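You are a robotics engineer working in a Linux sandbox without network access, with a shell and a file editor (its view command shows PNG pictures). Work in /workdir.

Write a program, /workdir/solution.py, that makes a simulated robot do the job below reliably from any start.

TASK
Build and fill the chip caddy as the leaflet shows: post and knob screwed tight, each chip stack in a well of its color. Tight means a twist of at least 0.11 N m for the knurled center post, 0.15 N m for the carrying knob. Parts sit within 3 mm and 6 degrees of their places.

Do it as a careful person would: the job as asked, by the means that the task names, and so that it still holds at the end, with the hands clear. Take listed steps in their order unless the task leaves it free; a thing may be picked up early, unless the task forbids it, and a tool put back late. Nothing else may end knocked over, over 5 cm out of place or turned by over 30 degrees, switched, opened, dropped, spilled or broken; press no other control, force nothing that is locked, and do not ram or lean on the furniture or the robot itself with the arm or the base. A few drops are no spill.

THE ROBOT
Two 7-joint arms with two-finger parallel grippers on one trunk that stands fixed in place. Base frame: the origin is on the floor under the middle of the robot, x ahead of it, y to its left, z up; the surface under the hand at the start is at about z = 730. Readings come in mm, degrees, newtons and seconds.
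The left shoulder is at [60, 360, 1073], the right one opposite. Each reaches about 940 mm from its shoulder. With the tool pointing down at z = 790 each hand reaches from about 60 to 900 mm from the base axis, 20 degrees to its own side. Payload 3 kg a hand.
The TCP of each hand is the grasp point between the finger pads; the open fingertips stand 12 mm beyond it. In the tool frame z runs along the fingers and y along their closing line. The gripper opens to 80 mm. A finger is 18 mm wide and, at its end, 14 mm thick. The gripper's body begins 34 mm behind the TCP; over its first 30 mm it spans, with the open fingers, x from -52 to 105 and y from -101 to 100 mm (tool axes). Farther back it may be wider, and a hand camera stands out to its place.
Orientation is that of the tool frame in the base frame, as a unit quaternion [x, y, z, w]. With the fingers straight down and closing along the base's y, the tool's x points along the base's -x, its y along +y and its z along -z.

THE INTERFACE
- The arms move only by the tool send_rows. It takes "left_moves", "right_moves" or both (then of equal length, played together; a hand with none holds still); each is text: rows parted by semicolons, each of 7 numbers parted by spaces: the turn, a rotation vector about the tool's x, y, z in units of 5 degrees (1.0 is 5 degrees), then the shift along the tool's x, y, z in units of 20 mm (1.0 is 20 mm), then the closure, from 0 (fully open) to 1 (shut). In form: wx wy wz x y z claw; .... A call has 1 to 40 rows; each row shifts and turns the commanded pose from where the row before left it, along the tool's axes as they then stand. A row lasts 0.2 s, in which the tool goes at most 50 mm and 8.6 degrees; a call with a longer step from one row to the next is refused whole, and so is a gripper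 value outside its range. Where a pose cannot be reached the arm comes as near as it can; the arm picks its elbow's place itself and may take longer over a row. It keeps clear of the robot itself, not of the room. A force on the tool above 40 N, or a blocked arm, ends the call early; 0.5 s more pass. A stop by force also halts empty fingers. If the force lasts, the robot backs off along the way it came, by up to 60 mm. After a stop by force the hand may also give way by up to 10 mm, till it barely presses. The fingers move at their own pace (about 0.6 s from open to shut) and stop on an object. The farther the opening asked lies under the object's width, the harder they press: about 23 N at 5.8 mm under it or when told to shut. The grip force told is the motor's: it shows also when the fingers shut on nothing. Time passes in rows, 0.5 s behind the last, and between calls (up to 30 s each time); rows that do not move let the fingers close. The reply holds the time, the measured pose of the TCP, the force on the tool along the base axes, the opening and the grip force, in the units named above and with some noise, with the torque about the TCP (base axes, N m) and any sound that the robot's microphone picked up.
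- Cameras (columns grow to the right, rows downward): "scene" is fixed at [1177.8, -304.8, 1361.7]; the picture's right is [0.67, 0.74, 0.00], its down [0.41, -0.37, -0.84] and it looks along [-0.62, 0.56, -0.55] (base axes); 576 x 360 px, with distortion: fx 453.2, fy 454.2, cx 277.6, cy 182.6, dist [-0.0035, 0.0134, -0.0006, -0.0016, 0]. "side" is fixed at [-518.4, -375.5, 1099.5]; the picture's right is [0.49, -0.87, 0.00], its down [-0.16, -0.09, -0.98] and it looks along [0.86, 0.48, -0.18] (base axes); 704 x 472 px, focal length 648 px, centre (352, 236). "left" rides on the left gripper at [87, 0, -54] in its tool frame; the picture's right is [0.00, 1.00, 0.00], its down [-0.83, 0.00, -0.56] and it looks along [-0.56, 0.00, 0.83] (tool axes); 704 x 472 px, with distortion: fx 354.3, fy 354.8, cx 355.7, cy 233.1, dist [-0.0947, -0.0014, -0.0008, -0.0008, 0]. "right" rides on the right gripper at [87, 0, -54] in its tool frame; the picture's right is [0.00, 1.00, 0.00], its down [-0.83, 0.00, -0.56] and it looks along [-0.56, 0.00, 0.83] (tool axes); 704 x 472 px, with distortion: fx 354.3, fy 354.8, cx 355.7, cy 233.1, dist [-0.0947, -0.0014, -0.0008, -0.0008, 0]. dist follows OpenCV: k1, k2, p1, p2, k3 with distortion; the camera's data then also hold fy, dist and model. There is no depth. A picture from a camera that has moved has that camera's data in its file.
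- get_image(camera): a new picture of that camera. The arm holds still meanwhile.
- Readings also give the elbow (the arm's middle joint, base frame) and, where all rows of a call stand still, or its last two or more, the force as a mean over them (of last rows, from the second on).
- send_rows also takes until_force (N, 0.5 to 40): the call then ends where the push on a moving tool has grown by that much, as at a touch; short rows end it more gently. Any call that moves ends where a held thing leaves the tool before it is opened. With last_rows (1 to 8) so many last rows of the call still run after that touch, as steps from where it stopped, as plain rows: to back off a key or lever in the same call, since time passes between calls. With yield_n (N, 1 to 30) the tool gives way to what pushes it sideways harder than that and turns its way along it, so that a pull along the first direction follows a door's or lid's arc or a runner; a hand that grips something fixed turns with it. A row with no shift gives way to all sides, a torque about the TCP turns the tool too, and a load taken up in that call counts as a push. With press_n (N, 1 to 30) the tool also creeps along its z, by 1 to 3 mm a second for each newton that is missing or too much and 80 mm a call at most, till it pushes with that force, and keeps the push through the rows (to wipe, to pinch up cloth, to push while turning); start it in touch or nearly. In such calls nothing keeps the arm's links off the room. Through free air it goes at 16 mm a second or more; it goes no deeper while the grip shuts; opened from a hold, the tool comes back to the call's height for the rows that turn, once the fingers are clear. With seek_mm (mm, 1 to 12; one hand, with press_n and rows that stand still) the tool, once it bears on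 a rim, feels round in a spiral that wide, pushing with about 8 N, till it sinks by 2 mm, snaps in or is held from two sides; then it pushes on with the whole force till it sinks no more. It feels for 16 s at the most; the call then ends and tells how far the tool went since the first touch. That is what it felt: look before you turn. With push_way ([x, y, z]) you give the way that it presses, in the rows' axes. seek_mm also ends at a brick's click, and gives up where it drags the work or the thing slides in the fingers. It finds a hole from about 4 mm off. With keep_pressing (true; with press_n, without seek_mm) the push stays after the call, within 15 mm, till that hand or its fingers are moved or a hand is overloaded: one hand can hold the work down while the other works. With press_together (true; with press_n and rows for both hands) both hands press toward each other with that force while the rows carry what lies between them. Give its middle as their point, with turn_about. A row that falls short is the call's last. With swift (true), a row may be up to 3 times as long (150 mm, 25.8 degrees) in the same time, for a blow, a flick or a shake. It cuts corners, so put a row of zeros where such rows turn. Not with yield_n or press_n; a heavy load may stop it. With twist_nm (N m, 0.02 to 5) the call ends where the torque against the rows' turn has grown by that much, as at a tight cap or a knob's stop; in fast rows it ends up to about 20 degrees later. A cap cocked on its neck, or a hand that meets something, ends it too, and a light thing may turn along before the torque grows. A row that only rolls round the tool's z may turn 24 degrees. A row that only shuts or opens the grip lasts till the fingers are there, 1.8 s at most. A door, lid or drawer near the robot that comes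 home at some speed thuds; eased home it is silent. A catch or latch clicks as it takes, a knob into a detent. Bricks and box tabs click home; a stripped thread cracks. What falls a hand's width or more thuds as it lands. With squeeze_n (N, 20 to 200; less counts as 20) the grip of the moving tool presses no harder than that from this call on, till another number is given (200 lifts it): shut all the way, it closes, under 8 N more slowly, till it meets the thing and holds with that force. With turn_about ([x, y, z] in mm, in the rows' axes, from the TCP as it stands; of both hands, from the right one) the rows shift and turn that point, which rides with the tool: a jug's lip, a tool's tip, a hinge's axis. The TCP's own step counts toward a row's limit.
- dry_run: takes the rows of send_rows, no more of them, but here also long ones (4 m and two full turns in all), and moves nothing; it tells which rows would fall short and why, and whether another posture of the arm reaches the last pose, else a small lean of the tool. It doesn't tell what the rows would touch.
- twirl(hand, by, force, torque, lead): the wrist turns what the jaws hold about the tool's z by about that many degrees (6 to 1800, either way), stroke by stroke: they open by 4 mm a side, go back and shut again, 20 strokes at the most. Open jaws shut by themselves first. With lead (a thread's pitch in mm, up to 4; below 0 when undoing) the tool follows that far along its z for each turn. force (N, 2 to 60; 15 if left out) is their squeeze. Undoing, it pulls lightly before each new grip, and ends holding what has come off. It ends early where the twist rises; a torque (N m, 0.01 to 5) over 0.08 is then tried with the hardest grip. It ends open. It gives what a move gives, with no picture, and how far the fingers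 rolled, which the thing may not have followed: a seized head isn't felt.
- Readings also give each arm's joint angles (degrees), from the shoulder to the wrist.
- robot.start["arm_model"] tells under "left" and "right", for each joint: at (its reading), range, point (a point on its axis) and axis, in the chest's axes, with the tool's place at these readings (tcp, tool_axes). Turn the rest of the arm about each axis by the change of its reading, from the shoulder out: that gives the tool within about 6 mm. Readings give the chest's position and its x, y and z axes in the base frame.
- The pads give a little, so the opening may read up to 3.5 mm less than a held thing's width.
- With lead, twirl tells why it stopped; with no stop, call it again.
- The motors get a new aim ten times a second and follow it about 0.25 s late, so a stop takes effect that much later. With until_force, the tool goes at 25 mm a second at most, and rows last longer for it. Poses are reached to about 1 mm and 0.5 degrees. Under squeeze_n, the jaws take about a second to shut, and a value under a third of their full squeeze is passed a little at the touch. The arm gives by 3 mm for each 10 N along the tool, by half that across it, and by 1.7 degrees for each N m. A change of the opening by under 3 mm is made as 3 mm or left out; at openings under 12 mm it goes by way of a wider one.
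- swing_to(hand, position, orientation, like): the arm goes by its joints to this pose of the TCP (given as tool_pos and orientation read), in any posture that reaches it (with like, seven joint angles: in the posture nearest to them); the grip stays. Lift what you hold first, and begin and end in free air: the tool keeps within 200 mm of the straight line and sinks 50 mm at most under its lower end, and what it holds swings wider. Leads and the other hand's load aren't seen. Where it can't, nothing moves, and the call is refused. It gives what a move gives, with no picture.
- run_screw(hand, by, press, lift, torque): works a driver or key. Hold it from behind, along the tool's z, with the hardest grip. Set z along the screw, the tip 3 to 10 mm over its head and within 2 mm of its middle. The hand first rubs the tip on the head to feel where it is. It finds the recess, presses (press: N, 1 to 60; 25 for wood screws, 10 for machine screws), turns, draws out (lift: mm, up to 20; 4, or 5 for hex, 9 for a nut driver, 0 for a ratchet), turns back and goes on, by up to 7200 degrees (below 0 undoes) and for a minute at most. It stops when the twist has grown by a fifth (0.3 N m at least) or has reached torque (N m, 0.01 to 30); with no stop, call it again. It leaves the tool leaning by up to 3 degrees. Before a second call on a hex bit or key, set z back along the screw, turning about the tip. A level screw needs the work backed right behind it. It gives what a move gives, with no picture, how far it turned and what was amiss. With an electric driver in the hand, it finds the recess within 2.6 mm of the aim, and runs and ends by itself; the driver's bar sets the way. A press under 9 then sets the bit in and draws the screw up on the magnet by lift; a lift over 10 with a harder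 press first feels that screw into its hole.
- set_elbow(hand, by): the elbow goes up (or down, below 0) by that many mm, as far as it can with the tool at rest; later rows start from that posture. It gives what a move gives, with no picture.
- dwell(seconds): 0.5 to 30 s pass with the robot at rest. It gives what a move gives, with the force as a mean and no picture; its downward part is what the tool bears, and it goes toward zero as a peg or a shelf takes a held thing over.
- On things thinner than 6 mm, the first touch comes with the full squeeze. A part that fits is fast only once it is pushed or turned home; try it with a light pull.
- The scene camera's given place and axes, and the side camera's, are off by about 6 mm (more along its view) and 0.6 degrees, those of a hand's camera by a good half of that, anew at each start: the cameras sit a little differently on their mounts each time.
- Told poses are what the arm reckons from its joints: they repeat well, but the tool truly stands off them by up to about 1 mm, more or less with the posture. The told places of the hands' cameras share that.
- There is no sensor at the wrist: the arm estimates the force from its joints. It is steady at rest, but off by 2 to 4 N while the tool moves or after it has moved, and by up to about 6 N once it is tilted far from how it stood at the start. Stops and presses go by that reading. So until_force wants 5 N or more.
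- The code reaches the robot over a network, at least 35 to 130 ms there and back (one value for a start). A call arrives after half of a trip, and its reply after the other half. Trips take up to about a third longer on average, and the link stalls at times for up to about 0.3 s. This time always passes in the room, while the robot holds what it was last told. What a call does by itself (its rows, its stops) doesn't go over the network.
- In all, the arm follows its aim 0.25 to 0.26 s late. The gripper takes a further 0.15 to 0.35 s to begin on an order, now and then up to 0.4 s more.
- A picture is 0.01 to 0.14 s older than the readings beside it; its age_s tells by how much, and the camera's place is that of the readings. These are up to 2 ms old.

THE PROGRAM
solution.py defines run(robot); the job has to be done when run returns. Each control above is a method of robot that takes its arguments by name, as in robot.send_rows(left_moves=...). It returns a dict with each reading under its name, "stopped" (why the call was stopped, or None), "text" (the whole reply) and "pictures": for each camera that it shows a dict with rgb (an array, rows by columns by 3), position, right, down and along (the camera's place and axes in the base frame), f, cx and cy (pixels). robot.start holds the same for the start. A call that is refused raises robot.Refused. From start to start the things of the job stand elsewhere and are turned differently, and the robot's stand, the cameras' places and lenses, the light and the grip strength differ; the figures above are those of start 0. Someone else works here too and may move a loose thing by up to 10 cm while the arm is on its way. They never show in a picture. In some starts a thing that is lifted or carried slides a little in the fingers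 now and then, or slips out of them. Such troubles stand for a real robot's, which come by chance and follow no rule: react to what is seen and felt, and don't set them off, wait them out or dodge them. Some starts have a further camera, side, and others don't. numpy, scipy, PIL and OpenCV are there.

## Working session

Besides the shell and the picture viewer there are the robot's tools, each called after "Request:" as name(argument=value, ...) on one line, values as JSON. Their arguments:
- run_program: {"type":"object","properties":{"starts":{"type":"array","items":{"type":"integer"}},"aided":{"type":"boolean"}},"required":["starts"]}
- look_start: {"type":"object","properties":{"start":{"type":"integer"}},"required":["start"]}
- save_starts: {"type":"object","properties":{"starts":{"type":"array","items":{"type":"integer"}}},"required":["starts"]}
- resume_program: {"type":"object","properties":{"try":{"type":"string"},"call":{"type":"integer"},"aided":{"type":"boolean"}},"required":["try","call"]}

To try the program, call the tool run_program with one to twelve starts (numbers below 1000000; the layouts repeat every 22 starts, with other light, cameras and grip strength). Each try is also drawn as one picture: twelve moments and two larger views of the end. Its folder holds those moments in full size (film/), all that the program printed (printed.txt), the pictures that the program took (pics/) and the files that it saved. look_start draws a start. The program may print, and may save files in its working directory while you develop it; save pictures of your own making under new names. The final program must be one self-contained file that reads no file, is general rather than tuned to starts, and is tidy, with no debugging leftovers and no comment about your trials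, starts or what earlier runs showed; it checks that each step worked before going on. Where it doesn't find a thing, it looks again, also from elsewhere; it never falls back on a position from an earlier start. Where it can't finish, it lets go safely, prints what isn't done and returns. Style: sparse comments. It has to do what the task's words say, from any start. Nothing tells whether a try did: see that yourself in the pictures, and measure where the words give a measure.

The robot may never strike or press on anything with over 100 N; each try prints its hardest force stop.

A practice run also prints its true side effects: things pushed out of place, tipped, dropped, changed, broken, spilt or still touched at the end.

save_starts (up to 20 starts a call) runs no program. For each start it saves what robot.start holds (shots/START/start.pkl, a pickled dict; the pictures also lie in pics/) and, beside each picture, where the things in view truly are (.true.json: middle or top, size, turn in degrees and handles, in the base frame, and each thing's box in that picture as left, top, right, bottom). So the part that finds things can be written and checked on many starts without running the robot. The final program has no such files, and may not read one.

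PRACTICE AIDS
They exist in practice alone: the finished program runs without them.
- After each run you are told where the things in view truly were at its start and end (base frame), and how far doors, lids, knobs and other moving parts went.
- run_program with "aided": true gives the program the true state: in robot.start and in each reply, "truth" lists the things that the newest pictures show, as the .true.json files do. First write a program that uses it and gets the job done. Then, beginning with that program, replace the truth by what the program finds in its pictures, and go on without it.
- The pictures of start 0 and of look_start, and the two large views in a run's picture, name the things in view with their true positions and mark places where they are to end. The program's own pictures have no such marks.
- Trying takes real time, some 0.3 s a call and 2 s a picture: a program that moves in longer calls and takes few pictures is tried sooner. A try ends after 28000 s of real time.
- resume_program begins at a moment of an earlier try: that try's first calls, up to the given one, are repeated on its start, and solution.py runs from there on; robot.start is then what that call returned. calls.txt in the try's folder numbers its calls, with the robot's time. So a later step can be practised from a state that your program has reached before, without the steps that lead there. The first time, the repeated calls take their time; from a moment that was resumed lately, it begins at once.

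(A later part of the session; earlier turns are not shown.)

```bash
cd /workdir; cat src/40_arm.py src/30_linkage.py
```

```text
# ---------------------------------------------------------------- arm control

class Arm:
    """One arm with its gripper and camera; the readings are shared by both arms."""

    def __init__(self, robot, side, readings):
        self.robot, self.side, self.readings = robot, side, readings
        chest = pose(np.array(readings["chest axes"]).T, readings["chest position"])
        self.linkage = Linkage(readings["arm_model"][side], chest)
        self.camera = inverse(self.pose) @ camera_pose(readings["pictures"][side])
        self.mount, self.white = np.eye(4), None
        self.claw, self.load, self.grasp = 0.0, None, None

    def reading(self, name):
        return self.readings[f"{self.side}_{name}"]

    @property
    def pose(self):
        return pose(Rotation.from_quat(self.reading("orientation")).as_matrix(), self.reading("tool_pos"))

    @property
    def joints(self):
        return np.array(self.reading("joint angles"))

    @property
    def opening(self):
        return self.reading("grip_width")

    def postures(self, tools, room=None, near=None, step=4.0):
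        """For each tool pose the best joint angles, and what they cost."""
        linkage = self.linkage
        joints, which = linkage.postures(tools, step)
        spare = np.minimum(joints - linkage.low, linkage.high - joints)
        least = np.array([7, 7, 7, 7, 7, 7, 7]) if near is None else 2
        usable = (spare > least).all(1) & (joints[:, 3] > 38 - 6 * (near is not None)) & (np.abs(joints[:, [0, 2]]) < 135).all(1)
        joints, which, spare = joints[usable], which[usable], spare[usable]
        links = linkage.forward(joints)[1]
        elbow = (links[:, 0] - linkage.shoulder) * (1, np.sign(linkage.shoulder[1]), 1)
        cost = (np.sum(ramp(spare, 35, 7) ** 2, 1) * 1.5 + ramp(joints[:, 3], 68, 38) ** 2 * 2.5
                + ramp(np.abs(joints[:, 5]), 25, 0) + ramp(elbow[:, 2], 260, -60) * 2
                + ramp(elbow[:, 1], 40, 200) * 2 + ramp(elbow[:, 1], -160, -300) * 2
                + np.abs(joints - (self.joints if near is None else near)).max(1) / (300 if near is None else 12))
        if room:
            cost[room.gap(links, 44) < (62 if near is None else 52)] = np.inf
        order = np.lexsort((cost, which))
        reached, first = np.unique(which[order], return_index=True)
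        best, costs = np.zeros((len(tools), 7)), np.full(len(tools), np.inf)
        best[reached], costs[reached] = joints[order[first]], cost[order[first]]
        return best, costs

    def call(self, control, **arguments):
        try:
            reply = getattr(self.robot, control)(**arguments)
        except self.robot.Refused as reason:
            raise Refusal(f"{control} was refused: {reason}")
        self.readings.update(reply)
        if self.load:
            self.load.place = self.pose @ inverse(self.grasp)
            if self.opening < 3 or self.reading("grip_force") < 3:
                name, self.load = self.load.name, None
                raise Trouble(f"the {name} slipped out of the hand")
        return reply.get("stopped")

    def send(self, rows, **options):
        """Plays the rows; tells why they were stopped, if they were."""
        for first in range(0, len(rows), 40):
            text = ";".join(" ".join(f"{v:.5f}" for v in (*row, self.claw)) for row in rows[first:first + 40])
            stopped = self.call("send_rows", **{f"{self.side}_moves": text}, **options)
            if stopped:
                return stopped
        return None

    def move(self, goal, step=30.0, gently=0.0, **options):
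        """Goes straight to the goal, over the last so many mm in short rows."""
        start = self.pose
        distance, swing = apart(start, goal)
        slow = min(gently / max(distance, 1e-6), 1)
        shares = np.unique(np.r_[span(0, 1 - slow, 1 / max(distance / step, swing / 6, 1)),
                                 span(1 - slow, 1, 1 / max(distance / 1.6, swing / 6, 1))])
        path = between(start, goal, shares)
        steps = inverse(path[:-1]) @ path[1:]
        return self.send(np.c_[rotation_vector(steps[:, :3, :3]) / 5, steps[:, :3, 3] / 20], **options)

    def go(self, goal, within=4.0, step=30.0):
        """Goes through free air to the goal, and makes up for what the joints lag behind."""
        for _ in range(2):
            stopped = self.move(goal, step)
            if stopped or apart(self.pose, goal)[0] < within:
                break
        if stopped or np.any(apart(self.pose, goal) > (4, 3)):
            raise Trouble(f"the {self.side} hand did not get where it was sent")

    def feel(self, goal, enough, step=5.0, gently=12.0):
        """Goes toward the goal till it bears on something; tells whether it got within so many mm of it."""
        short = np.inf
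        for _ in range(4):
            self.move(goal, step, gently, until_force=6)
            before, short = short, apart(self.pose, goal)[0]
            if short < enough or before - short < 1:
                break
        return short < enough

    def hold(self, rows=1, **options):
        return self.send(np.zeros((rows, 6)), **options)

    def open_to(self, width):
        self.claw, self.load = float(np.clip(1 - width / 80, 0, 1)), None
        if abs(self.opening - width) > 1:
            self.hold()

    def swing(self, goal, joints):
        """Goes by the joints; tells whether the robot found a way."""
        try:
            stopped = self.call("swing_to", hand=self.side, position=goal[:3, 3].tolist(), like=joints.tolist(),
                                orientation=Rotation.from_matrix(goal[:3, :3]).as_quat().tolist())
        except Refusal:
            return False
        if stopped:
            raise Trouble(f"the {self.side} arm was stopped on its way")
        return True

    def picture(self):
        self.call("get_image", camera=self.side)
        return View(self.readings["pictures"][self.side], self)

    def aimed(self, eye, target, heading):
        """The tool pose that puts the camera at the eye, with the fingers toward the heading."""
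        R = along(np.subtract(target, eye), np.cross(heading, np.subtract(target, eye)))
        return pose(R, eye) @ inverse(self.camera)
# ---------------------------------------------------------------- arm kinematics

def two_turns(first, second, start, end):
    """Both pairs of turns about two crossed axes that bring start to end."""
    a, b = end @ first, start @ second
    rest = np.sum(start * start, -1) - a * a - b * b
    height = np.sqrt(np.where(rest > 0, rest, np.nan))
    middle = np.outer(a, first) + np.outer(b, second)
    for sign in (1, -1):
        via = middle + sign * np.outer(height, unit(np.cross(first, second)))
        yield angle_about(first, via, end), angle_about(second, start, via)


class Linkage:
    """Forward and inverse kinematics of one arm."""

    def __init__(self, model, chest):
        self.rest = np.array(model["at"])
        self.low, self.high = np.array(model["range"]).T
        self.point = carry(chest, np.array(model["point"]))
        self.axis = unit(np.array(model["axis"]) @ chest[:3, :3].T)
        self.home = chest @ pose(np.array(model["tool_axes"]).T, model["tcp"])
        self.shoulder = self.point[0]

    def joint(self, k, change):
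        cross = np.cross(np.eye(3), self.axis[k])
        rate = pose(cross, -cross @ self.point[k]) - pose(np.zeros((3, 3)))
        change = np.radians(np.nan_to_num(change))[:, None, None]
        return np.eye(4) + np.sin(change) * rate + (1 - np.cos(change)) * (rate @ rate)

    def forward(self, joints):
        """Tool poses, and points along the forearm and the wrist, from the elbow on."""
        T, places = np.eye(4), []
        for k in range(7):
            T = T @ self.joint(k, joints[:, k] - self.rest[k])
            if k in (3, 5):
                places.append(carry(T, self.point[k:k + 1])[:, 0])
        tool = T @ self.home
        elbow, wrist = places
        forearm = [elbow + share * (wrist - elbow) for share in (0, 0.4, 0.7, 0.85, 1)]
        return tool, np.stack(forearm + [tool[:, :3, 3] - back * tool[:, :3, 2] for back in (150, 210, 250)], 1)

    def postures(self, tools, step=6.0):
        """Joint angles in range that reach the tool poses, over steps of the last joint, and the pose of each."""
        turns = np.arange(self.low[6], self.high[6], step) - self.rest[6]
        M = (tools @ inverse(self.home))[:, None] @ self.joint(6, -turns)
        shoulder, elbow, wrist = self.point[[0, 3, 5]]
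        upper, fore = shoulder - elbow, wrist - elbow
        reach = np.linalg.norm(carry(M, wrist[None])[..., 0, :] - shoulder, axis=-1)
        cosine = (upper @ upper + fore @ fore - reach ** 2) / (2 * np.linalg.norm(upper) * np.linalg.norm(fore))
        which, column = np.nonzero(np.abs(cosine) < 1)
        last, M = turns[column], M[which, column]
        bend = angle_about(self.axis[3], fore, upper) - np.degrees(np.arccos(cosine[which, column]))
        start = carry(inverse(M), shoulder[None])[:, 0] - wrist
        end = carry(self.joint(3, -bend), shoulder[None])[:, 0] - wrist
        found = []
        for twist, nod in two_turns(self.axis[4], self.axis[5], start, end):
            R = (M @ self.joint(5, -nod) @ self.joint(4, -twist) @ self.joint(3, -bend))[:, :3, :3]
            spine = np.tile(self.axis[2], (len(R), 1))
            for pan, lift in two_turns(self.axis[0], self.axis[1], spine, R @ self.axis[2]):
                left = (self.joint(1, -lift) @ self.joint(0, -pan))[:, :3, :3] @ R
                roll = angle_about(self.axis[2], self.axis[3], left @ self.axis[3])
                found.append(np.stack([pan, lift, roll, bend, twist, nod, last], 1))
        joints = self.low + (np.concatenate(found) + self.rest - self.low) % 360
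        good = (joints <= self.high).all(1)
        return joints[good], np.tile(which, 4)[good]
```

```bash
cd /workdir; cat src/20_view.py src/25_fit.py; cat dev/devtools.py; cat solution.py; cat dev/t_plan.py dev/look.py
```

```text
# ---------------------------------------------------------------- pictures

def ramp(value, zero, one):
    return np.clip((value - zero) / (one - zero), 0, 1)


def disc(radius):
    x, y = np.ogrid[-int(radius):int(radius) + 1, -int(radius):int(radius) + 1]
    return (np.hypot(x, y) <= radius + 0.3).astype(np.uint8)


def camera_pose(picture):
    axes = np.array([picture["right"], picture["down"], picture["along"]]).T
    return pose(Rotation.from_matrix(axes).as_matrix(), picture["position"])


class View:
    """One picture of a hand camera, with the place it was taken from."""

    def __init__(self, picture, arm):
        self.arm, self.opening = arm, arm.opening
        self.rgb = np.ascontiguousarray(picture["rgb"], np.uint8)
        self.told = camera_pose(picture)
        self.tool = self.told @ inverse(arm.camera)
        self.focal = np.array([picture["f"], picture.get("fy", picture["f"])])
        self.centre = np.array([picture["cx"], picture["cy"]])
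        self.lens = np.array(picture.get("dist", np.zeros(5)), float)
        self.mask_fingers()

    @cached_property
    def smooth(self):
        return cv2.GaussianBlur(self.rgb.astype(np.float32), (0, 0), 0.6)

    @cached_property
    def materials(self):
        """For each material, how much each pixel looks like it, from 0 to 1."""
        light = np.log(self.smooth * (180 / self.arm.white).astype(np.float32) + 10)
        level, red, blue = light.mean(2), light[..., 0] - light[..., 1], light[..., 2] - light[..., 1]
        hue, strength = np.degrees(np.arctan2(blue, red)), np.hypot(red, blue)

        def tinted(middle, width, least):
            off = np.abs((hue - middle + 180) % 360 - 180)
            return ramp(off, 1.3 * width, 0.8 * width) * ramp(strength, 0.75 * least, 1.25 * least)

        def blur(image, size):
            return cv2.GaussianBlur(image, (0, 0), size)

        def closed(image, size):
            return cv2.morphologyEx(image, cv2.MORPH_CLOSE, disc(size))

        def opened(image, size):
            return cv2.morphologyEx(image, cv2.MORPH_OPEN, disc(size))

        spotted = ramp(opened(closed(np.abs(blur(level, 0.5) - blur(level, 2)), 3), 5), 0.012, 0.03)
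        neutral = ramp(np.hypot(blur(red, 1) + 0.03, blur(blue, 1) - 0.03), 0.17, 0.12)
        return {"brass": tinted(-74, 16, 0.44), "wood": tinted(-38, 17, 0.18) * ramp(level, 5.1, 4.8),
                "black": ramp(level, 4.85, 4.6) * ramp(strength, 0.2, 0.13),
                "purple": closed(opened(tinted(78, 18, 0.1), 1) * ramp(level, 4.3, 4.6), 5),
                "red": closed(tinted(0, 16, 0.18), 5) * closed(spotted, 12),
                "green": closed(tinted(-143, 22, 0.15), 5),
                "blue": closed(tinted(115, 15, 0.22), 5),
                "white": opened(closed(neutral * np.maximum(spotted * ramp(blur(level, 2), 4.5, 4.8),
                                                            ramp(level, 5.4, 5.55)), 2), 5),
                "mat": tinted(-69, 15, 0.13) * ramp(strength, 0.42, 0.34) * ramp(level, 4.3, 4.6),
                "table": tinted(155, 30, 0.055) * ramp(strength, 0.2, 0.16) * ramp(level, 4.3, 4.6)}

    def mask_fingers(self):
        """Marks the pixels that show the room."""
        mask = np.zeros(self.rgb.shape[:2], np.float32)
        mask[5:-12, 5:-5] = 1
        for side in (1, -1):
            for upper, lower in zip(FINGER, FINGER[1:]):
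                corners = [(x, side * (self.opening / 2 + y), z) for z, half, inner, outer in (upper, lower)
                           for x in (-half, half) for y in (inner, outer)]
                cv2.fillConvexPoly(mask, self.hull(carry(self.tool, np.array(corners))), 0)
        self.open = cv2.erode(mask, np.ones((7, 7)))

    @property
    def place(self):
        return self.told @ self.arm.mount

    @property
    def eye(self):
        return self.place[:3, 3]

    def project(self, points):
        place = self.place
        q = (points - place[:3, 3]) @ place[:3, :3]
        depth = np.maximum(q[..., 2], 1e-3)
        x, y = np.clip(q[..., 0] / depth, -1.5, 1.5), np.clip(q[..., 1] / depth, -1.0, 1.0)
        k1, k2, p1, p2, k3 = self.lens
        r = x * x + y * y
        bulge = 1 + r * (k1 + r * (k2 + r * k3)) + 2 * (p1 * y + p2 * x)
        return np.stack([x * bulge + p2 * r, y * bulge + p1 * r], -1) * self.focal + self.centre

    def hull(self, points):
        return cv2.convexHull(np.rint(self.project(points)).astype(np.int32))
# ---------------------------------------------------------------- fitting shapes to pictures

def sample(image, pixels, outside=0):
    flat = np.reshape(pixels, (-1, 1, 2)) if np.ndim(pixels) != 3 else pixels
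    found = cv2.remap(image, flat.astype(np.float32), None, cv2.INTER_LINEAR, borderValue=outside)
    return found.reshape(np.shape(pixels)[:-1] + image.shape[2:])


def likeness(colours, inside, outside):
    """For each colour, how much more it is found among the inside samples than the outside ones."""
    light = np.log(colours + 10)
    features = np.stack([light.mean(-1) * 5 - 11, (light[..., 0] - light[..., 1]) * 12 + 12,
                         (light[..., 2] - light[..., 1]) * 12 + 12])
    bins = np.ravel_multi_index(tuple(features.astype(int)), (18, 26, 26), mode="clip")
    ours, theirs = (gaussian_filter(np.bincount(bins[:, chosen].ravel(), minlength=18 * 26 * 26)
                                    .reshape(18, 26, 26) / chosen.sum(), 0.6).ravel()[bins]
                    for chosen in (inside, outside))
    return (ours + 0.01) / (ours + theirs + 0.02)


def unhidden(view, points, others, size):
    """Which points of a part of this size the view shows, with the other parts in the way."""
    eye, seen = view.eye, sample(view.open, view.project(points)) > 0.99
    sight = unit(points.mean(0) - eye)
    for other in others:
        offset = other.centre - eye
        if np.linalg.norm(offset - (offset @ sight) * sight) < other.shape.size + size:
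            back = inverse(other.place)
            seen &= other.shape.hit(carry(back, eye[None])[0], (points - eye) @ back[:3, :3].T) > 0.995
    return seen


def trace(view, shape, place, others, reach):
    """Finds the shape's border in a picture, within reach of where it is expected."""
    points, outward = shape.outline(carry(inverse(place), view.eye[None])[0])
    world = carry(place, points)
    pixels = view.project(world)
    seen = unhidden(view, world, others, shape.size)
    if seen.sum() < 12:
        return None
    points, pixels = points[seen], pixels[seen]
    normals = view.project(world[seen] + 0.2 * outward[seen] @ place[:3, :3].T) - pixels
    scale = np.median(np.linalg.norm(normals, axis=1)) / 0.2
    normals = unit(normals)

    step = max(reach * scale, 1.8) / 8
    offsets = np.arange(-16, 17) * step
    colours = sample(view.smooth, pixels[:, None] + normals[:, None] * offsets[:, None])
    depth = min(16 * step, 1.5 * shape.radius * scale)
    total = np.cumsum(likeness(colours, (offsets < -2 * step) & (offsets >= -max(depth, 4 * step)),
                               offsets > 2 * step), 1)
    at = np.arange(8, 25)
    fall = (total[:, at - 1] - total[:, at - 8] - total[:, at + 7] + total[:, at]) / 7
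    slope = np.linalg.norm(colours[:, at + 1] - colours[:, at - 1], axis=2)
    slope /= slope.max(1, keepdims=True) + 4 * step
    merit = (np.maximum(fall, 0) + 0.08) * slope * np.exp(-0.5 * ((at - 16) / 10) ** 2)
    best = np.arange(len(points)), merit.argmax(1)
    found = pixels + normals * offsets[at][best[1], None]
    return view, points, found, normals, np.clip(fall[best] * 2.5, 0, 1) * slope[best], scale


def fit(shape, start, views, spread, others=(), reaches=(4, 2.5, 1.5, 1, 1), axes=np.eye(3), arm=None):
    """Refines a shape's pose from its outline; tells the pose and what share of the outline agrees.

    The spread (three shifts, three turns, in the given axes) says how far the start may be off.
    With an arm given, the mount of its camera is refined too.
    """
    frame = pose(axes, carry(start, shape.middle[None])[0])
    mount = arm.mount if arm else None
    spread = np.r_[0.3, spread, [4, 4, 4, 0.5, 0.5, 0.5] if arm else []]

    def arrange(x):
        if arm:
            arm.mount = mount @ pose(rotation(x[10:13]), x[7:10])
        return frame @ pose(rotation(x[4:7]), x[1:4]) @ inverse(frame) @ start

    def misses(x):
        place = arrange(x)
        return np.concatenate([np.sum((view.project(carry(place, points)) - found) * normals, 1) + x[0]
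                               for view, points, found, normals, _, _ in traces])

    x = np.zeros(len(spread))
    for reach in reaches:
        place = arrange(x)
        traces = [t for t in (trace(view, shape, place, others, reach) for view in views) if t]
        if not traces:
            return arrange(x * 0), 0.0
        trust = np.concatenate([t[4] for t in traces])
        scale = np.concatenate([np.full(len(t[4]), t[5]) for t in traces])
        miss = misses(x)
        slopes = np.stack([(misses(x + 0.01 * nudge) - miss) / 0.01 for nudge in np.eye(len(x))], 1)
        change = np.zeros(len(x))
        for share in (1, 0.5, 0.25):
            blur = np.maximum(share * reach * scale, 0.6)
            weights = 0.5 * trust / (1 + ((miss + slopes @ change) / blur) ** 2)
            change = np.linalg.solve(slopes.T * weights @ slopes + np.diag(spread ** -2.0),
                                     -slopes.T * weights @ miss - x / spread ** 2)
        x += change
    close = np.abs(misses(x)) < np.maximum(1.2, 0.6 * scale)
    return arrange(x), float(np.mean(trust * close))
import numpy as np, json, time, os, pickle, traceback
import lib
np.set_printoptions(suppress=True,precision=1,linewidth=170)
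N=[0]
def log(*a):
    with open('log.txt','a') as f: print(*a,file=f)
def statics():
    d={'shape:'+k:getattr(lib,k) for k in('BASE','PLATE','POST','PILLAR','KNOB','STACK','DECK')}
    d.update({'seat:%d:%d'%(i,j):s for i,st in enumerate(lib.STEPS) for j,(_,s) in enumerate(st)}); return d
def dump(job,path):
    ids={id(v):k for k,v in statics().items()}; ids[id(job.left.robot)]='robot'
    class P(pickle.Pickler):
        def persistent_id(s,o): return ids.get(id(o))
    rd=job.left.readings; pics=rd.pop('pictures'); ter=job.terrain; job.terrain=getattr(ter,'path',None)
    if ter is not None and job.terrain is None:
        ter.path=job.terrain=os.path.abspath('ter%d.pkl'%N[0]); pickle.dump(ter,open(ter.path,'wb'))
    P(open(path,'wb')).dump((job,N[0])); rd['pictures']=pics; job.terrain=ter
def restore(path,robot=None):
    d=statics(); d['robot']=robot
    class U(pickle.Unpickler):
        def persistent_load(s,k): return d[k]
    job,n=U(open(path,'rb')).load(); N[0]=n
    if job.terrain: job.terrain=pickle.load(open(job.terrain,'rb'))
    job.left.readings['pictures']={}
    if robot: job.left.readings.update(robot.start)
    return job
def six(T): return np.r_[T[:3,3],lib.rotation_vector(T[:3,:3])]
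TRUTH=[]
def instrument():
    orig=lib.Arm.call
    def call(s,control,**a):
        t=time.time(); err=None; r=s.readings
        try: st=orig(s,control,**a)
        except lib.Trouble as e:
            err=e; st=str(e)
        if err is None or 'refused' not in st: N[0]+=1
        o={k:v for k,v in a.items() if not k.endswith('_moves') and k not in('like','orientation','hand','position','camera')}
        n=sum(v.count(';')+1 for k,v in a.items() if k.endswith('_moves'))
        if control=='get_image':
            if 'truth' in r: TRUTH[:]=r['truth']
            with open('views.jsonl','a') as f: f.write(json.dumps(dict(n=N[0],side=s.side,opening=s.opening,camera=s.camera.tolist(),mount=s.mount.tolist(),white=None if s.white is None else s.white.tolist(),truth=r.get('truth')))+'\n')
            log(f" {N[0]} {s.side[0]} pic")
        else:
            extra=[x[:150] for x in r['text'].split('\n') if x and not x.startswith(('left_','right_','chest','time','left joints','right joints','stopped','truth'))]
            log(f" {N[0]} {s.side[0]} {control[:5]} n{n} {o or ''} t{r['time']:.0f} p={np.array(s.reading('tool_pos'))} F={s.reading('ft_force')} w={s.opening}/{s.reading('grip_force')} {(st or '')[:75]} {extra or ''} ({time.time()-t:.0f}s)")
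        if err: raise err
        return st
    lib.Arm.call=call
    pic=lib.Arm.picture
    def picture(s):
        v=pic(s); v.n=N[0]; return v
    lib.Arm.picture=picture
    def note(kind,p,views,before,ok,others):
        tr=[np.array(x['centre'])-p.centre for x in TRUTH if 'centre' in x and x['name'].split()[-1]==p.name.split()[-1] or x['name']=='caddy base'==p.name]
        e=min(tr,key=np.linalg.norm) if tr else ''
        col=lib.colouring(p,views,others) if views and all(v.arm.white is not None for v in views) else -1
        if len(views)<6 or not ok: log(f"   {kind} {p.name} {ok} q{p.quality:.2f} col{col:.2f} c={p.centre} tilt{p.tilt:.1f} moved={p.centre-lib.carry(before,p.shape.middle[None])[0]} {p.offset(before)[1]:.1f}deg err={e}")
        with open('fits.jsonl','a') as f: f.write(json.dumps(dict(kind=kind,name=p.name,views=[v.n for v in views],place=p.place.tolist(),before=before.tolist(),q=p.quality))+'\n')
    J=lib.Job
    def wrap(name,fn):
        o=getattr(J,name); setattr(J,name,lambda s,*a,**k:fn(o,s,*a,**k))
    def is_there(o,s,p,views,d):
        b=p.place; ok=o(s,p,views,d); note('there',p,views,b,ok,s.parts); return ok
    def is_seated(o,s,p,views):
        b=s.base.place@p.seat; ok=o(s,p,views); note('seated',p,views,b,ok,s.parts); return ok
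    def track_caddy(o,s,views,d):
        p=s.guide; b=p.place; ok=o(s,views,d); note('caddy',p,views,b,ok,s.parts); return ok
    def track_load(o,s,view):
        p=view.arm.load; b=p.place; o(s,view); note('load',p,[view],b,True,s.parts)
    def take(o,s,t):
        g=t.grasp
        log(f"TAKE {t.part.name} {t.part.centre} tilt{t.part.tilt:.0f} {t.arm.side} cost{t.cost:.1f} lean{lib.angle_about(lib.Y,-lib.UP,g[:3,2]):.0f} h{(g@[0,0,3.5,1])[2]:.0f} tilts {lib.angle(t.pick[:3,2],-lib.UP):.0f}/{lib.angle(t.put[:3,2],-lib.UP):.0f} -> {'seat' if t.target.seat is not None else 'spot'} {t.target.centre}")
        return o(s,t)
    def lower(o,s,arm,tool,*a):
        ok=o(s,arm,tool,*a); log(f"   LOWER {ok} off={arm.pose[:3,3]-tool[:3,3]}"); return ok
    def advance(o,s,step):
        dump(s,'ck%d.pkl'%N[0]); log('CHECKPOINT',N[0],'clock %.0f'%(time.time()-T0))
        if STOP(s,step): raise Stop
        try: return o(s,step)
        except lib.Trouble as e:
            log('TROUBLE',e,[f.name for f in traceback.extract_tb(e.__traceback__) if 'lib' in f.filename]); raise
    def withdraw(o,s,arm):
        if s.setbacks>MAXSET[0]: raise Stop
        return o(s,arm)
    for k,f in dict(is_there=is_there,is_seated=is_seated,track_caddy=track_caddy,track_load=track_load,take=take,lower=lower,advance=advance,withdraw=withdraw).items(): wrap(k,f)
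class Stop(Exception): pass
T0=time.time(); MAXSET=[3]
def STOP(s,step): return False
import sys; sys.path.insert(0,'/workdir/dev')
import lib, devtools as D
from lib import *
def run(robot):
    D.instrument()
    job=D.restore('/workdir/runs/014_start22/ck71.pkl',robot)
    part=job.slack(STEPS[0])[0]; arm=job.left
    g=Grasps((pose(DOWN,(0,0,33.8))@pose(p=-3.5*UP))[None],np.array([23.4]),np.zeros(1),15)
    (c,),(tool,),(q,)=Access(part,Room(job.terrain,[p for p in job.parts if p is not part]),[arm],True,g).ways[arm]
    print(c,q)
    tool=job.reach_for(arm,part,tool,q,23.4)
    def show(l): print(l,D.N[0],np.array(arm.reading('tool_pos')),arm.reading('ft_force'),arm.reading('torque'),arm.joints[6],{k:v for k,v in arm.readings.items() if k in('fingers rolled','strokes','stopped')})
    show('at')
    D.dump(job,'ck%d.pkl'%D.N[0])
    arm.call('twirl',hand='left',by=1800,force=15,torque=0.06,lead=1.25); show('twirl')
    arm.claw=1-arm.opening/80
    D.dump(job,'ck%d.pkl'%D.N[0])
    v=arm.picture(); job.track_caddy([v],6); job.is_seated(part,[v])
    print(D.six(job.base.place),D.six(part.place))
from load import *
from lib import *
import time
def arms_of(s):
    st=pickle.load(open('/workdir/shots/%d/start.pkl'%(s%22),'rb')); return [Arm(None,x,st) for x in('left','right')]
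def desc(t):
    g=t.grasp; return '%s c%.1f lean%.0f h%.0f tilts %.0f/%.0f'%(t.arm.side[0],t.cost,angle_about(Y,-UP,g[:3,2]) if abs(g[1,2])<.01 else angle(-UP,g[:3,2]),(g@[0,0,3.5,1])[2],angle(t.pick[:3,2],-UP),angle(t.put[:3,2],-UP))
def world(s):
    parts=[Part(*p) for p in pickle.load(open('/workdir/dev/found%d.pkl'%s,'rb'))]
    return parts,pickle.load(open('/workdir/dev/ter%d.pkl'%s,'rb')),arms_of(s)
if __name__=='__main__':
  for s in [int(a) for a in sys.argv[1:]] or STARTS:
    parts,ter,arms=world(s); T=parts[0].place; parts[0].seat=np.eye(4); print('==',s)
    st=lambda *k:[(c+' stack',pose(p=a-8.4*UP)) for c,a in WELLS if c in k]
    steps=[[('post',pose(p=(0,0,5)))],[('pillar',pose(p=a-8*UP)) for a in SOCKETS],[('plate',pose(p=35*UP))],[('deck',pose(p=a-8.4*UP)) for a in POCKETS],st('red','white'),st('blue','green'),[('knob',pose(p=63*UP))]]
    t=time.time(); line=''
    for step in steps:
        seats=[Part(n,T@l,l) for n,l in step]; n=0
        while seats and n<12:
            n+=1; t0=time.time()
            cand=[p for p in parts if p.seat is None and any(p.name==x.name for x in seats)]
            try: x=Planner(ter,parts,arms,0).next_move(cand,seats)
            except Trouble as e:
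                print('   FAIL',e,[p.centre.round() for p in cand]); parts=[p for p in parts if p not in cand]; break
            if x.cost>6 or x.target.seat is None: print('  ',x.part.name,x.part.centre.round(),'t%.0f'%x.part.tilt,desc(x),'->','seat' if x.target.seat is not None else '%s t%.0f'%(x.target.centre.round(),x.target.tilt),'%.0fs'%(time.time()-t0))
            else: line+=' %s:%.1f%s'%(x.part.name[:3],x.cost,x.arm.side[0])
            x.part.place=x.target.place; x.part.seat=x.target.seat
            if x.target in seats: seats.remove(x.target)
    print('  ',line,'%.0fs'%(time.time()-t),flush=True)
"""look.py RUN n1 n2 ... : pictures of these calls with the fits made on them"""
from load import *
from lib import *
run=sys.argv[1]; args=sys.argv[2:]; zoom='z' in args; ns=[int(a) for a in args if a!='z']
vs,_=load(run,mounts=True,only=ns); fits=[json.loads(l) for l in open(rundir(run)+'/fits.jsonl')]
meta={m['n']:m for m in map(json.loads,open(rundir(run)+'/views.jsonl'))}
ims=[]
for v in vs:
    v.arm.mount=np.array(meta[v.n]['mount'])
    fs=[f for f in fits if v.n in f['views'] and len(f['views'])<6]
    it=[(KINDS[f['name']][0],np.array(f['place'])) for f in fs]
    if zoom:
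        it.sort(key=lambda x:x[0].size); ims.append(crop(v,*it[0],470,it[1:],mm=it[0][0].size*1.5))
    else: ims.append(overlay(v,it,col=(0,255,255)))
save(tile(ims,min(len(ims),3 if zoom else 2)))
```

```bash
cd /workdir; cat src/50_find.py src/55_relief.py; ls runs; cat runs/016_start22/calls.txt | tail -30
```

```text
# ---------------------------------------------------------------- finding the parts

def plane(xs, ys, z):
    return grid(xs, ys, [z]).reshape(len(xs), len(ys), 3)


def share_of(views, points, materials, known=()):
    """In what share of the views each point looks like each material, where no known part may hide it."""
    total = np.zeros((len(materials),) + points.shape[:-1], np.float32)
    count = total + 0.4
    for view in views:
        pixels = view.project(points).astype(np.float32)
        free = view.open.copy()
        for part in known:
            cv2.fillConvexPoly(free, view.hull(carry(part.place, part.shape.edges[:, :3])), 0)
        for k, material in enumerate(materials):
            shown = view.materials[material] * view.open
            total[k] += sample(shown, pixels)
            count[k] += sample(np.maximum(shown, free), pixels)
    return total / count, count


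def spot_base(views, z):
    """A rough pose of the base, from the ring of colours in its wells."""
    xs, ys = (np.arange(*ends, 3.0) for ends in TABLE.T)
    total, count = 0, 0.3
    for view in views:
        pixels = view.project(plane(xs, ys, z - 4))
        light, seen = np.log(sample(view.smooth, pixels) + 10), sample(view.open, pixels)[..., None]
        total, count = total + seen * (light - light.mean(-1, keepdims=True)), count + seen
    tints = dict(zip(("red", "green", "blue"), cv2.split(cv2.blur(total / count, (8, 8)))))
    best = (-np.inf, None)
    for R in turn(UP, np.arange(-90, 90, 4.0)):
        shown = [np.roll(tints[colour], -np.rint(R @ at / 3).astype(int)[:2], (0, 1))
                 for colour, at in WELLS if colour != "white"]
        merit = np.minimum(shown, 0.45).mean(0) + np.min(shown, 0)
        i, j = np.unravel_index(merit.argmax(), merit.shape)
        if merit[i, j] > best[0]:
            best = merit[i, j], pose(R, (xs[i], ys[j], z))
    return best[1]


def spot_plate(views, z):
    """A rough pose of the guide plate, from its black face and the holes in it."""
    xs, ys = (np.arange(*ends, 3.0) for ends in TABLE.T)
    black = share_of(views, plane(xs, ys, z + 4), ["black"])[0][0]
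    near = grid(np.arange(-120, 121, 3), np.arange(-120, 121, 3), [2])
    best = (-np.inf, None)
    for R in turn(UP, np.arange(-90, 90, 3.0)):
        solid = np.isfinite(PLATE.hit(1e5 * UP, near @ R - 1e5 * UP))
        rest = ~solid & (np.hypot(*near[:, :2].T) < 120)
        merit = cv2.filter2D(black, -1, (solid / solid.sum() - rest / rest.sum()).reshape(81, 81))
        i, j = np.unravel_index(merit.argmax(), merit.shape)
        if merit[i, j] > best[0]:
            best = merit[i, j], pose(R, (xs[i], ys[j], z))
    return best[1]


def white_of(views, base):
    """The colour that a camera gives to the base's white wells."""
    floors = [at + 7 * circle(8) - WELL_DEPTH * UP for colour, at in WELLS if colour == "white"]
    pixels = [view.project(carry(base, np.concatenate(floors))) for view in views]
    return np.median(np.concatenate([sample(view.smooth, p)[sample(view.open, p) > 0.99]
                                     for view, p in zip(views, pixels)]), 0)


def colouring(part, views, others):
    """What share of the part's place shows the part's materials."""
    shown, others = [], [other for other in others if other is not part]
    for solid, material in zip(part.shape.solids, part.materials):
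        core = solid - np.r_[0, 0, -1, 1, 1.5, 1.5 * (solid[5] > 0)]
        points = carry(part.place, filling(core, 2 * part.shape.step))
        for view in views:
            seen = unhidden(view, points, others, part.shape.size)
            shown.append(sample(view.materials[material], view.project(points))[seen])
    return np.concatenate(shown).sum() / (sum(map(len, shown)) + 20)


def sightings(part, views, others):
    """What share of the part each view shows."""
    points, others = carry(part.place, part.shape.edges[::5, :3]), [other for other in others if other is not part]
    return np.array([unhidden(view, points, others, part.shape.size).mean() for view in views])


def refine(part, views, others, ground, doubt):
    """Fits a resting part anew to the nearest views that show it."""
    others = [other for other in others if other is not part]
    worth = sightings(part, views, others) / [np.linalg.norm(view.eye - part.centre) for view in views]
    views = [views[k] for k in np.argsort(worth)[::-1][:10] if worth[k] > 0]
    swing = doubt * 60 / part.shape.size
    reaches = [r for r in (9, 6, 4, 4, 2.5, 2.5) if r <= 1.5 * doubt] + [1.5, 1, 1]
    part.place, part.quality = fit(part.shape, part.place, views, [doubt] * 3 + [swing] * 3, others, reaches)

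    # What stands is plumb and has its foot on the mat or the table; a frame may hide a deck's foot.
    part.put_upright()
    level = ground + MAT * (part.lowest > ground + MAT / 2)
    if part.tilt < 4 and abs(part.place[2, 3] - level) < (12 if part.name == "deck" else 3):
        plumb = pose(along(UP, part.place[:3, 0]), (*part.centre[:2], level))
        part.place, part.quality = fit(part.shape, plumb, views, [doubt, doubt, 0.05, 0.01, 0.01, swing], others,
                                       (2.5, 1.5, 1))
    elif -3 < part.lowest - level < 1.5:
        if abs(part.tilt - 90) < 2.5 and part.shape is not KNOB:
            R = along(part.place[:3, 2] * (1, 1, 0), part.place[:3, 0])
            part.place = pose(R, part.centre - R @ part.shape.middle)
        part.place = moved(part.place, (level - part.lowest) * UP)


class Finder:
    """Looks for small parts in a box of space, by the materials that the views agree on."""

    CELL = 3.5

    def __init__(self, views, box, ground, known, names):
        self.views, self.ground, self.known = views, ground, known
        axes = [np.arange(*ends, self.CELL) for ends in (*box.T, (ground - 4, ground + 118))]
        self.points = grid(*axes).reshape(*map(len, axes), 3).astype(np.float32)
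        self.materials = sorted({material for name in names for material in KINDS[name][1]})
        tall = [part for part in known if part.shape.size < 100]
        shares = share_of(views, self.points.reshape(len(axes[0]), -1, 3), self.materials, tall)[0]
        self.votes = shares.reshape(-1, *self.points.shape[:3]) ** 2
        self.random = np.random.default_rng(len(views) + len(known))
        for part in known:
            self.clear(part)

    def cells(self, points):
        index = np.rint((points - self.points[0, 0, 0]) / self.CELL).astype(int)
        return tuple(np.moveaxis(np.clip(index, 0, np.array(self.points.shape[:3]) - 1), -1, 0))

    def clear(self, part):
        box = tuple(slice(a, b + 1) for a, b in self.cells(part.centre + np.outer((-1, 1), [part.shape.size + 8] * 3)))
        points = self.points[box]
        self.votes[(slice(None), *box)] *= part.distance(points.reshape(-1, 3)).reshape(points.shape[:3]) > 2.5

    def seeds(self, name, count):
        shape, materials, _ = KINDS[name]
        field = gaussian_filter(self.votes[self.materials.index(materials[0])], shape.solids[0, 4] / 2 / self.CELL)
        field = field[:, :, self.points[0, 0, :, 2] < self.ground + 30 + shape.high / 2].max(2)
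        for _ in range(count):
            i, j = np.unravel_index(field.argmax(), field.shape)
            if field[i, j] < 0.06:
                return
            yield self.points[i, j, 0]
            cv2.circle(field, (int(j), int(i)), int((shape.radius + 10) / self.CELL), 0, -1)

    def guess(self, name, seed):
        """The resting pose near the seed that best fills the votes and leaves few around it."""
        shape, materials, _ = KINDS[name]
        random = self.random
        probes = random.uniform(-1, 1, (6000, 3)) * (np.array([shape.radius, shape.radius, shape.high / 2]) + 8)
        gaps = shape.distance(probes + shape.middle)
        inner, outer = np.flatnonzero(gaps.min(1) < -1.5)[:70], np.flatnonzero(np.abs(gaps.min(1) - 6) < 2)[:70]
        chosen = np.r_[inner, outer]
        layers = np.array([self.materials.index(m) for m in materials])[gaps[chosen].argmin(1)]
        weights = np.r_[np.full(len(inner), 1 / len(inner)), np.full(len(outer), -0.8 / len(outer))]
        corners = shape.edges[::4, :3] - shape.middle

        # Heading, tilt, x, y, and how far above the table the part's lowest point is.
        count = 900
        trials = np.c_[random.uniform(0, 360, count), random.choice([0, 0, 0, 20, 45, 70, 90, 90, 90, 100], count),
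                       seed[:2] + random.normal(0, shape.size / 3.5, (count, 2)),
                       random.choice([0, MAT, MAT, MAT + 5, MAT + BASE_HEIGHT], count)]
        for scatter in (1, 0.7, 0.5, 0.35, 0.25, 0):
            R = turn(UP, trials[:, 0]) @ turn(X, trials[:, 1])
            centres = np.c_[trials[:, 2:4], self.ground + np.clip(trials[:, 4], 0, 36) - (R[:, 2] @ corners.T).min(1)]
            merit = self.votes[(layers, *self.cells(carry(pose(R, centres), probes[chosen])))] @ weights
            merit -= 0.004 * np.maximum(trials[:, 4] - MAT, 0)
            order = np.argsort(-merit)[:30]
            trials = np.repeat(trials[order], 12, 0)
            trials += scatter * random.normal(0, (14, 10, 5, 5, 3), trials.shape) * (random.random(trials.shape) < 0.6)
        best = order[0]
        return merit[best], pose(R[best], centres[best] - R[best] @ shape.middle)

    def find(self, name, count, least):
        """Adds the best few parts of this name to the known ones, if their outlines agree well enough."""
        guesses = sorted((self.guess(name, seed) for seed in self.seeds(name, 3 * count + 8)), key=lambda g: -g[0])
        tried, fitted = [], []
        for merit, place in guesses:
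            part = Part(name, place)
            if merit < 0.08 or len(fitted) >= count and len(tried) >= count + 2:
                break
            if any(np.linalg.norm(part.centre - c) < 6 for c in tried) or any(part.overlaps(f[1]) for f in fitted):
                continue
            tried.append(part.centre)
            refine(part, self.views, self.known, self.ground, 4)
            if 0.3 < part.quality < 0.6:
                refine(part, self.views, self.known, self.ground, 4)
            merit = (part.quality * colouring(part, self.views, self.known)
                     * ramp(sightings(part, self.views, self.known).sum(), 1, 3))
            if part.quality > least and merit > 0.5 * least and part.lowest > self.ground - 5:
                fitted.append((merit, part))
        for _, part in sorted(fitted, key=lambda f: -f[0]):
            if count and not any(part.overlaps(other) for other in self.known):
                self.known.append(part)
                self.clear(part)
                count -= 1
# ---------------------------------------------------------------- what is in the way

SHEET_HEIGHT = 275


def stereo_points(views, ground):
    """Points of the room on which the pictures of neighbouring views agree, with the view they come from."""
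    lens = np.array([[88.0, 0, 96], [0, 88, 62], [0, 0, 1]])
    finer = np.diag([3, 3, 1]) @ lens
    images = []
    for view in views:
        rays = np.c_[grid(range(372), range(576))[:, ::-1], np.ones(372 * 576)] @ np.linalg.inv(finer).T
        light = np.log(view.smooth.mean(2) + 8)
        detail = (cv2.GaussianBlur(light, (0, 0), 1.1) - cv2.GaussianBlur(light, (0, 0), 5)) * view.open
        images.append(sample(detail, view.project(carry(view.place, 100 * rays).reshape(372, 576, 3))))
    pixels = np.c_[grid(range(124), range(192))[:, ::-1], np.ones(124 * 192)]
    points = []
    for k, view in enumerate(views):
        own = images[k][::3, ::3]
        power = cv2.blur(own * own, (5, 5)) + 2e-5
        to_rays = view.place[:3, :3] @ np.linalg.inv(lens)
        drops = -1 / np.linspace(1 / (view.eye[2] - ground + 15), 1 / 90, 230)
        nearest = np.argsort([np.linalg.norm(other.eye - view.eye) for other in views])[1:4]
        scores = np.zeros((len(nearest), len(drops), *own.shape), np.float32)
        for score, j in zip(scores, nearest):
            for i, drop in enumerate(drops):
                warp = finer @ views[j].place[:3, :3].T @ (np.eye(3) + np.outer(view.eye - views[j].eye, UP) / drop)
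                other = cv2.warpPerspective(images[j], warp @ to_rays, own.shape[::-1],
                                            flags=cv2.INTER_LINEAR | cv2.WARP_INVERSE_MAP)
                score[i] = cv2.blur(own * other, (5, 5)) / np.sqrt(power * (cv2.blur(other * other, (5, 5)) + 2e-5))
        agreed = (scores.sum(0) - scores.min(0)) / 2
        rays = pixels @ to_rays.T
        found = view.eye + rays * (drops[agreed.argmax(0).ravel()] / np.minimum(rays[:, 2], -0.01))[:, None]
        points.append(found[agreed.max(0).ravel() > 0.72])
    return points


class Terrain:
    """Height maps of the ground and of the things on it that are no parts of the caddy."""

    CELL = 2.0
    CORNER = np.array([0.0, -700.0])
    SIZE = (620, 750)

    def __init__(self, views, ground, parts):
        self.xs, self.ys = (corner + self.CELL * np.arange(size) for corner, size in zip(self.CORNER, self.SIZE))
        (mat,), (mat_views,) = share_of(views, plane(self.xs, self.ys, ground + MAT), ["mat"], parts)
        (table,), (table_views,) = share_of(views, plane(self.xs, self.ys, ground), ["table"], parts)
        patches = cv2.morphologyEx(((mat > 0.5) & (mat_views > 2.5)).astype(np.uint8), cv2.MORPH_OPEN, disc(2))
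        patches = cv2.morphologyEx(patches, cv2.MORPH_CLOSE, disc(6))
        largest = max(cv2.findContours(patches, cv2.RETR_EXTERNAL, cv2.CHAIN_APPROX_NONE)[0], key=cv2.contourArea)
        corners = np.rint(cv2.boxPoints(cv2.minAreaRect(largest))).astype(np.int32)
        on_mat = cv2.fillConvexPoly(np.zeros(self.SIZE, np.uint8), corners, 1)
        self.level = (ground + MAT * on_mat).astype(np.float32)

        # Low things show as ground that is not bare; what the parts hide counts as bare.
        bare, seen = np.where(on_mat, mat, table), np.where(on_mat, mat_views, table_views)
        rim = cv2.morphologyEx(on_mat, cv2.MORPH_GRADIENT, disc(2)) > 0
        self.litter = (ramp(bare + 0.9 / seen, 0.6, 0.3) * ~rim).astype(np.float32)
        unfit = (self.litter > 0.5) | rim | ((on_mat == 0) & (table < 0.4))
        self.room = cv2.distanceTransform((~unfit).astype(np.uint8), cv2.DIST_L2, 5) * self.CELL
        self.fixed = np.maximum(self.level, self.tall_things(views, ground, parts))

        # Beyond the table's far side there may be a wall.
        far_side = np.percentile(np.nonzero((table > 0.5) & (table_views > 1.5))[1], 99.9)
        self.fixed[self.xs > TABLE[0, 0], int(far_side):] = ground + 450

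    def cells(self, points):
        index = np.clip(np.rint((points[..., :2] - self.CORNER) / self.CELL), 0, np.array(self.SIZE) - 1).astype(int)
        return index[..., 0], index[..., 1]

    def stamp(self, heights, points):
        np.maximum.at(heights, self.cells(points), points[:, 2])

    def tall_things(self, views, ground, parts):
        clouds = stereo_points([view for view in views if view.eye[2] > ground + 330], ground)
        clouds = [cloud[cloud[:, 2] > ground + MAT + 12] for cloud in clouds]
        points = np.concatenate(clouds)
        backing = sum(cKDTree(cloud).query(points, distance_upper_bound=5)[0] < 5 for cloud in clouds)
        points = points[backing >= 3]
        points = points[np.min([part.distance(points) for part in parts], 0) > 18]
        heights = np.zeros(self.SIZE, np.float32)
        self.stamp(heights, points)
        _, labels, sizes, _ = cv2.connectedComponentsWithStats(cv2.dilate((heights > 0).astype(np.uint8), disc(4)))
        heights *= sizes[labels, cv2.CC_STAT_AREA] > 600

        # A sloping sheet, such as the leaflet, goes on down to the table and up beyond what was seen.
        floor = plane(self.xs, self.ys, 1)
        for label in np.flatnonzero(sizes[1:, cv2.CC_STAT_AREA] > 600) + 1:
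            own = points[labels[self.cells(points)] == label]
            terms, near = np.c_[own[:, :2], np.ones(len(own))], np.ones(len(own), bool)
            for limit in (40, 20, 12, 8, 6):
                slope = np.linalg.lstsq(terms[near], own[near, 2], rcond=None)[0]
                near = np.abs(terms @ slope - own[:, 2]) < limit
            if near.mean() > 0.5 and 0.7 < np.hypot(*slope[:2]) < 4:
                across = unit(np.cross(UP, slope))
                low, high = np.percentile(own[near] @ across, (0.2, 99.8))
                sheet = np.minimum(floor @ slope + 2, ground + SHEET_HEIGHT)
                heights = np.maximum(heights, sheet * (np.abs(floor @ across - (low + high) / 2) < (high - low) / 2 + 12))
        return cv2.morphologyEx(heights.astype(np.float32), cv2.MORPH_CLOSE, disc(8))
003_start0
004_start0
005_start0
006_start0
007_start0
008_start0
009_start0
010_start0
011_start14
011_start19
012_start25
012_start26
012_start27
012_start30
012_start36
012_start37
012_start39
012_start40
012_start41
012_start42
013_start22
013_start23
013_start24
013_start28
013_start29
013_start31
013_start32
013_start33
013_start34
013_start35
013_start38
013_start43
014_start22
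014_start23
014_start37
015_start22
016_start22
50 59.6 s get_image
51 93.0 s swing_to
52 98.6 s swing_to
53 98.6 s get_image
54 100.0 s send_rows
55 104.6 s send_rows
56 105.7 s send_rows
57 107.1 s send_rows
58 107.1 s get_image
59 108.2 s send_rows
60 113.5 s swing_to
61 114.2 s send_rows
62 114.2 s get_image
63 115.1 s send_rows
64 115.9 s send_rows
65 116.6 s send_rows
66 117.4 s send_rows
67 119.6 s send_rows
68 121.1 s send_rows
69 122.7 s send_rows
70 124.0 s send_rows
71 124.1 s get_image
72 125.2 s send_rows
73 128.2 s swing_to
74 129.1 s send_rows
75 129.2 s get_image
76 130.6 s send_rows
77 135.6 s send_rows
78 195.2 s twirl
79 195.3 s get_image
```

```bash
cd /workdir; cat runs/016_start22/log.txt | cut -c1-700; echo; cat runs/015_start22/log.txt | cut -c1-700; cat runs/016_start22/printed.txt; grep -l twirl runs/*/calls.txt; ls runs/016_start22 runs/016_start22/film
```

```text
 72 l send_ n2  t125 p=[577.  248.6 910.4] F=[-1.2, -0.1, 0.1] w=79.9/0.0   (1s)
 73 l swing n0  t128 p=[586.4 253.3 910.7] F=[0.6, -1.4, -0.2] w=79.9/0.2   (3s)
 74 l send_ n2  t129 p=[586.4 253.6 873.3] F=[-1.4, -0.8, 0.1] w=79.9/0.0   (1s)
 75 l pic
   there post True q0.76 col0.70 c=[587.3 254.  799.2] tilt0.1 moved=[ 0.8  0.2 -0.9] 0.1deg err=
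 76 l send_ n1  t131 p=[587.5 254.7 871.7] F=[0.7, -0.7, 0.2] w=33.5/0.1   (2s)
 77 l send_ n20 {'until_force': 6} t136 p=[587.5 253.9 801. ] F=[-0.9, -0.5, -0.6] w=33.5/0.0 stopped in row 20 (left hand): the force on the tool changed by as much as   (6s)
 78 l twirl n0 {'by': 1800, 'force': 15, 'torque': 0.06, 'lead': 1.25} t195 p=[586.1 253.6 799.9] F=[0.2, -1.2, -0.7] w=35.9/0.2  ['fingers rolled: 348.0', 'strokes: 10'] (130s)
 79 l pic
   caddy base True q0.80 col0.56 c=[586.  253.4 756.1] tilt0.0 moved=[-0.4 -0.3  0.2] 0.0deg err=[ 1.   1.6 -1.1]
   seated post True q0.75 col0.69 c=[586.  253.8 798.1] tilt0.6 moved=[0.  0.4 4. ] 0.6deg err=

 72 l send_ n2  t125 p=[577.2 248.6 910.9] F=[-1.1, 0.0, 0.1] w=79.9/0.1   (2s)
 73 l swing n0  t128 p=[586.6 253.3 911.1] F=[-0.1, -1.0, -1.2] w=79.9/0.1   (3s)
 74 l send_ n3  t129 p=[586.9 254.3 866. ] F=[1.2, 0.8, -0.3] w=79.9/0.1   (2s)
 75 l pic
   there post True q0.78 col0.73 c=[587.2 253.9 799.4] tilt0.1 moved=[ 0.7  0.2 -0.6] 0.1deg err=
 76 l send_ n1  t131 p=[586.6 253.8 865.5] F=[0.0, -0.7, 0.8] w=33.5/0.1   (2s)
 77 l send_ n20 {'until_force': 6} t135 p=[586.7 253.2 801. ] F=[0.1, -1.7, 0.0] w=33.5/0.0 stopped in row 19 (left hand): the force on the tool changed by as much as   (6s)
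 78 l send_ n5 {'until_force': 6} t136 p=[586.9 253.2 801. ] F=[0.1, -1.0, -0.5] w=33.5/0.2 stopped in row 3 (left hand): the force on the tool changed by as much as w  (4s)
0.39026754549717124 [ -10.9   27.6   20.3  128.5  -20.8   26.9 -109. ]
at 77 [587.5 253.9 801. ] [-0.9, -0.5, -0.6] [-0.02, -0.06, 0.1] -106.5 {'stopped': "stopped in row 20 (left hand): the force on the tool changed by as much as was asked; the commanded pose now lies on the row's line, as far along as the tool got"}
twirl 78 [586.1 253.6 799.9] [0.2, -1.2, -0.7] [0.08, 0.04, 0.04] -93.6 {'stopped': None, 'fingers rolled': 348.0, 'strokes': 10}
[586.  253.4 759.6  -0.   -0.    0. ] [585.8 253.5 763.6  -0.5   0.3   0. ]
runs/008_start0/calls.txt
runs/016_start22/calls.txt
runs/016_start22:
calls.txt
ck77.pkl
ck78.pkl
film
film.png
fits.jsonl
log.txt
pics
printed.txt
solution.py
views.jsonl

runs/016_start22/film:
00_124s.png
01_124s.png
02_131s.png
03_131s.png
04_131s.png
05_131s.png
06_195s.png
07_195s.png
08_195s.png
09_195s.png
10_195s.png
11_195s.png
```

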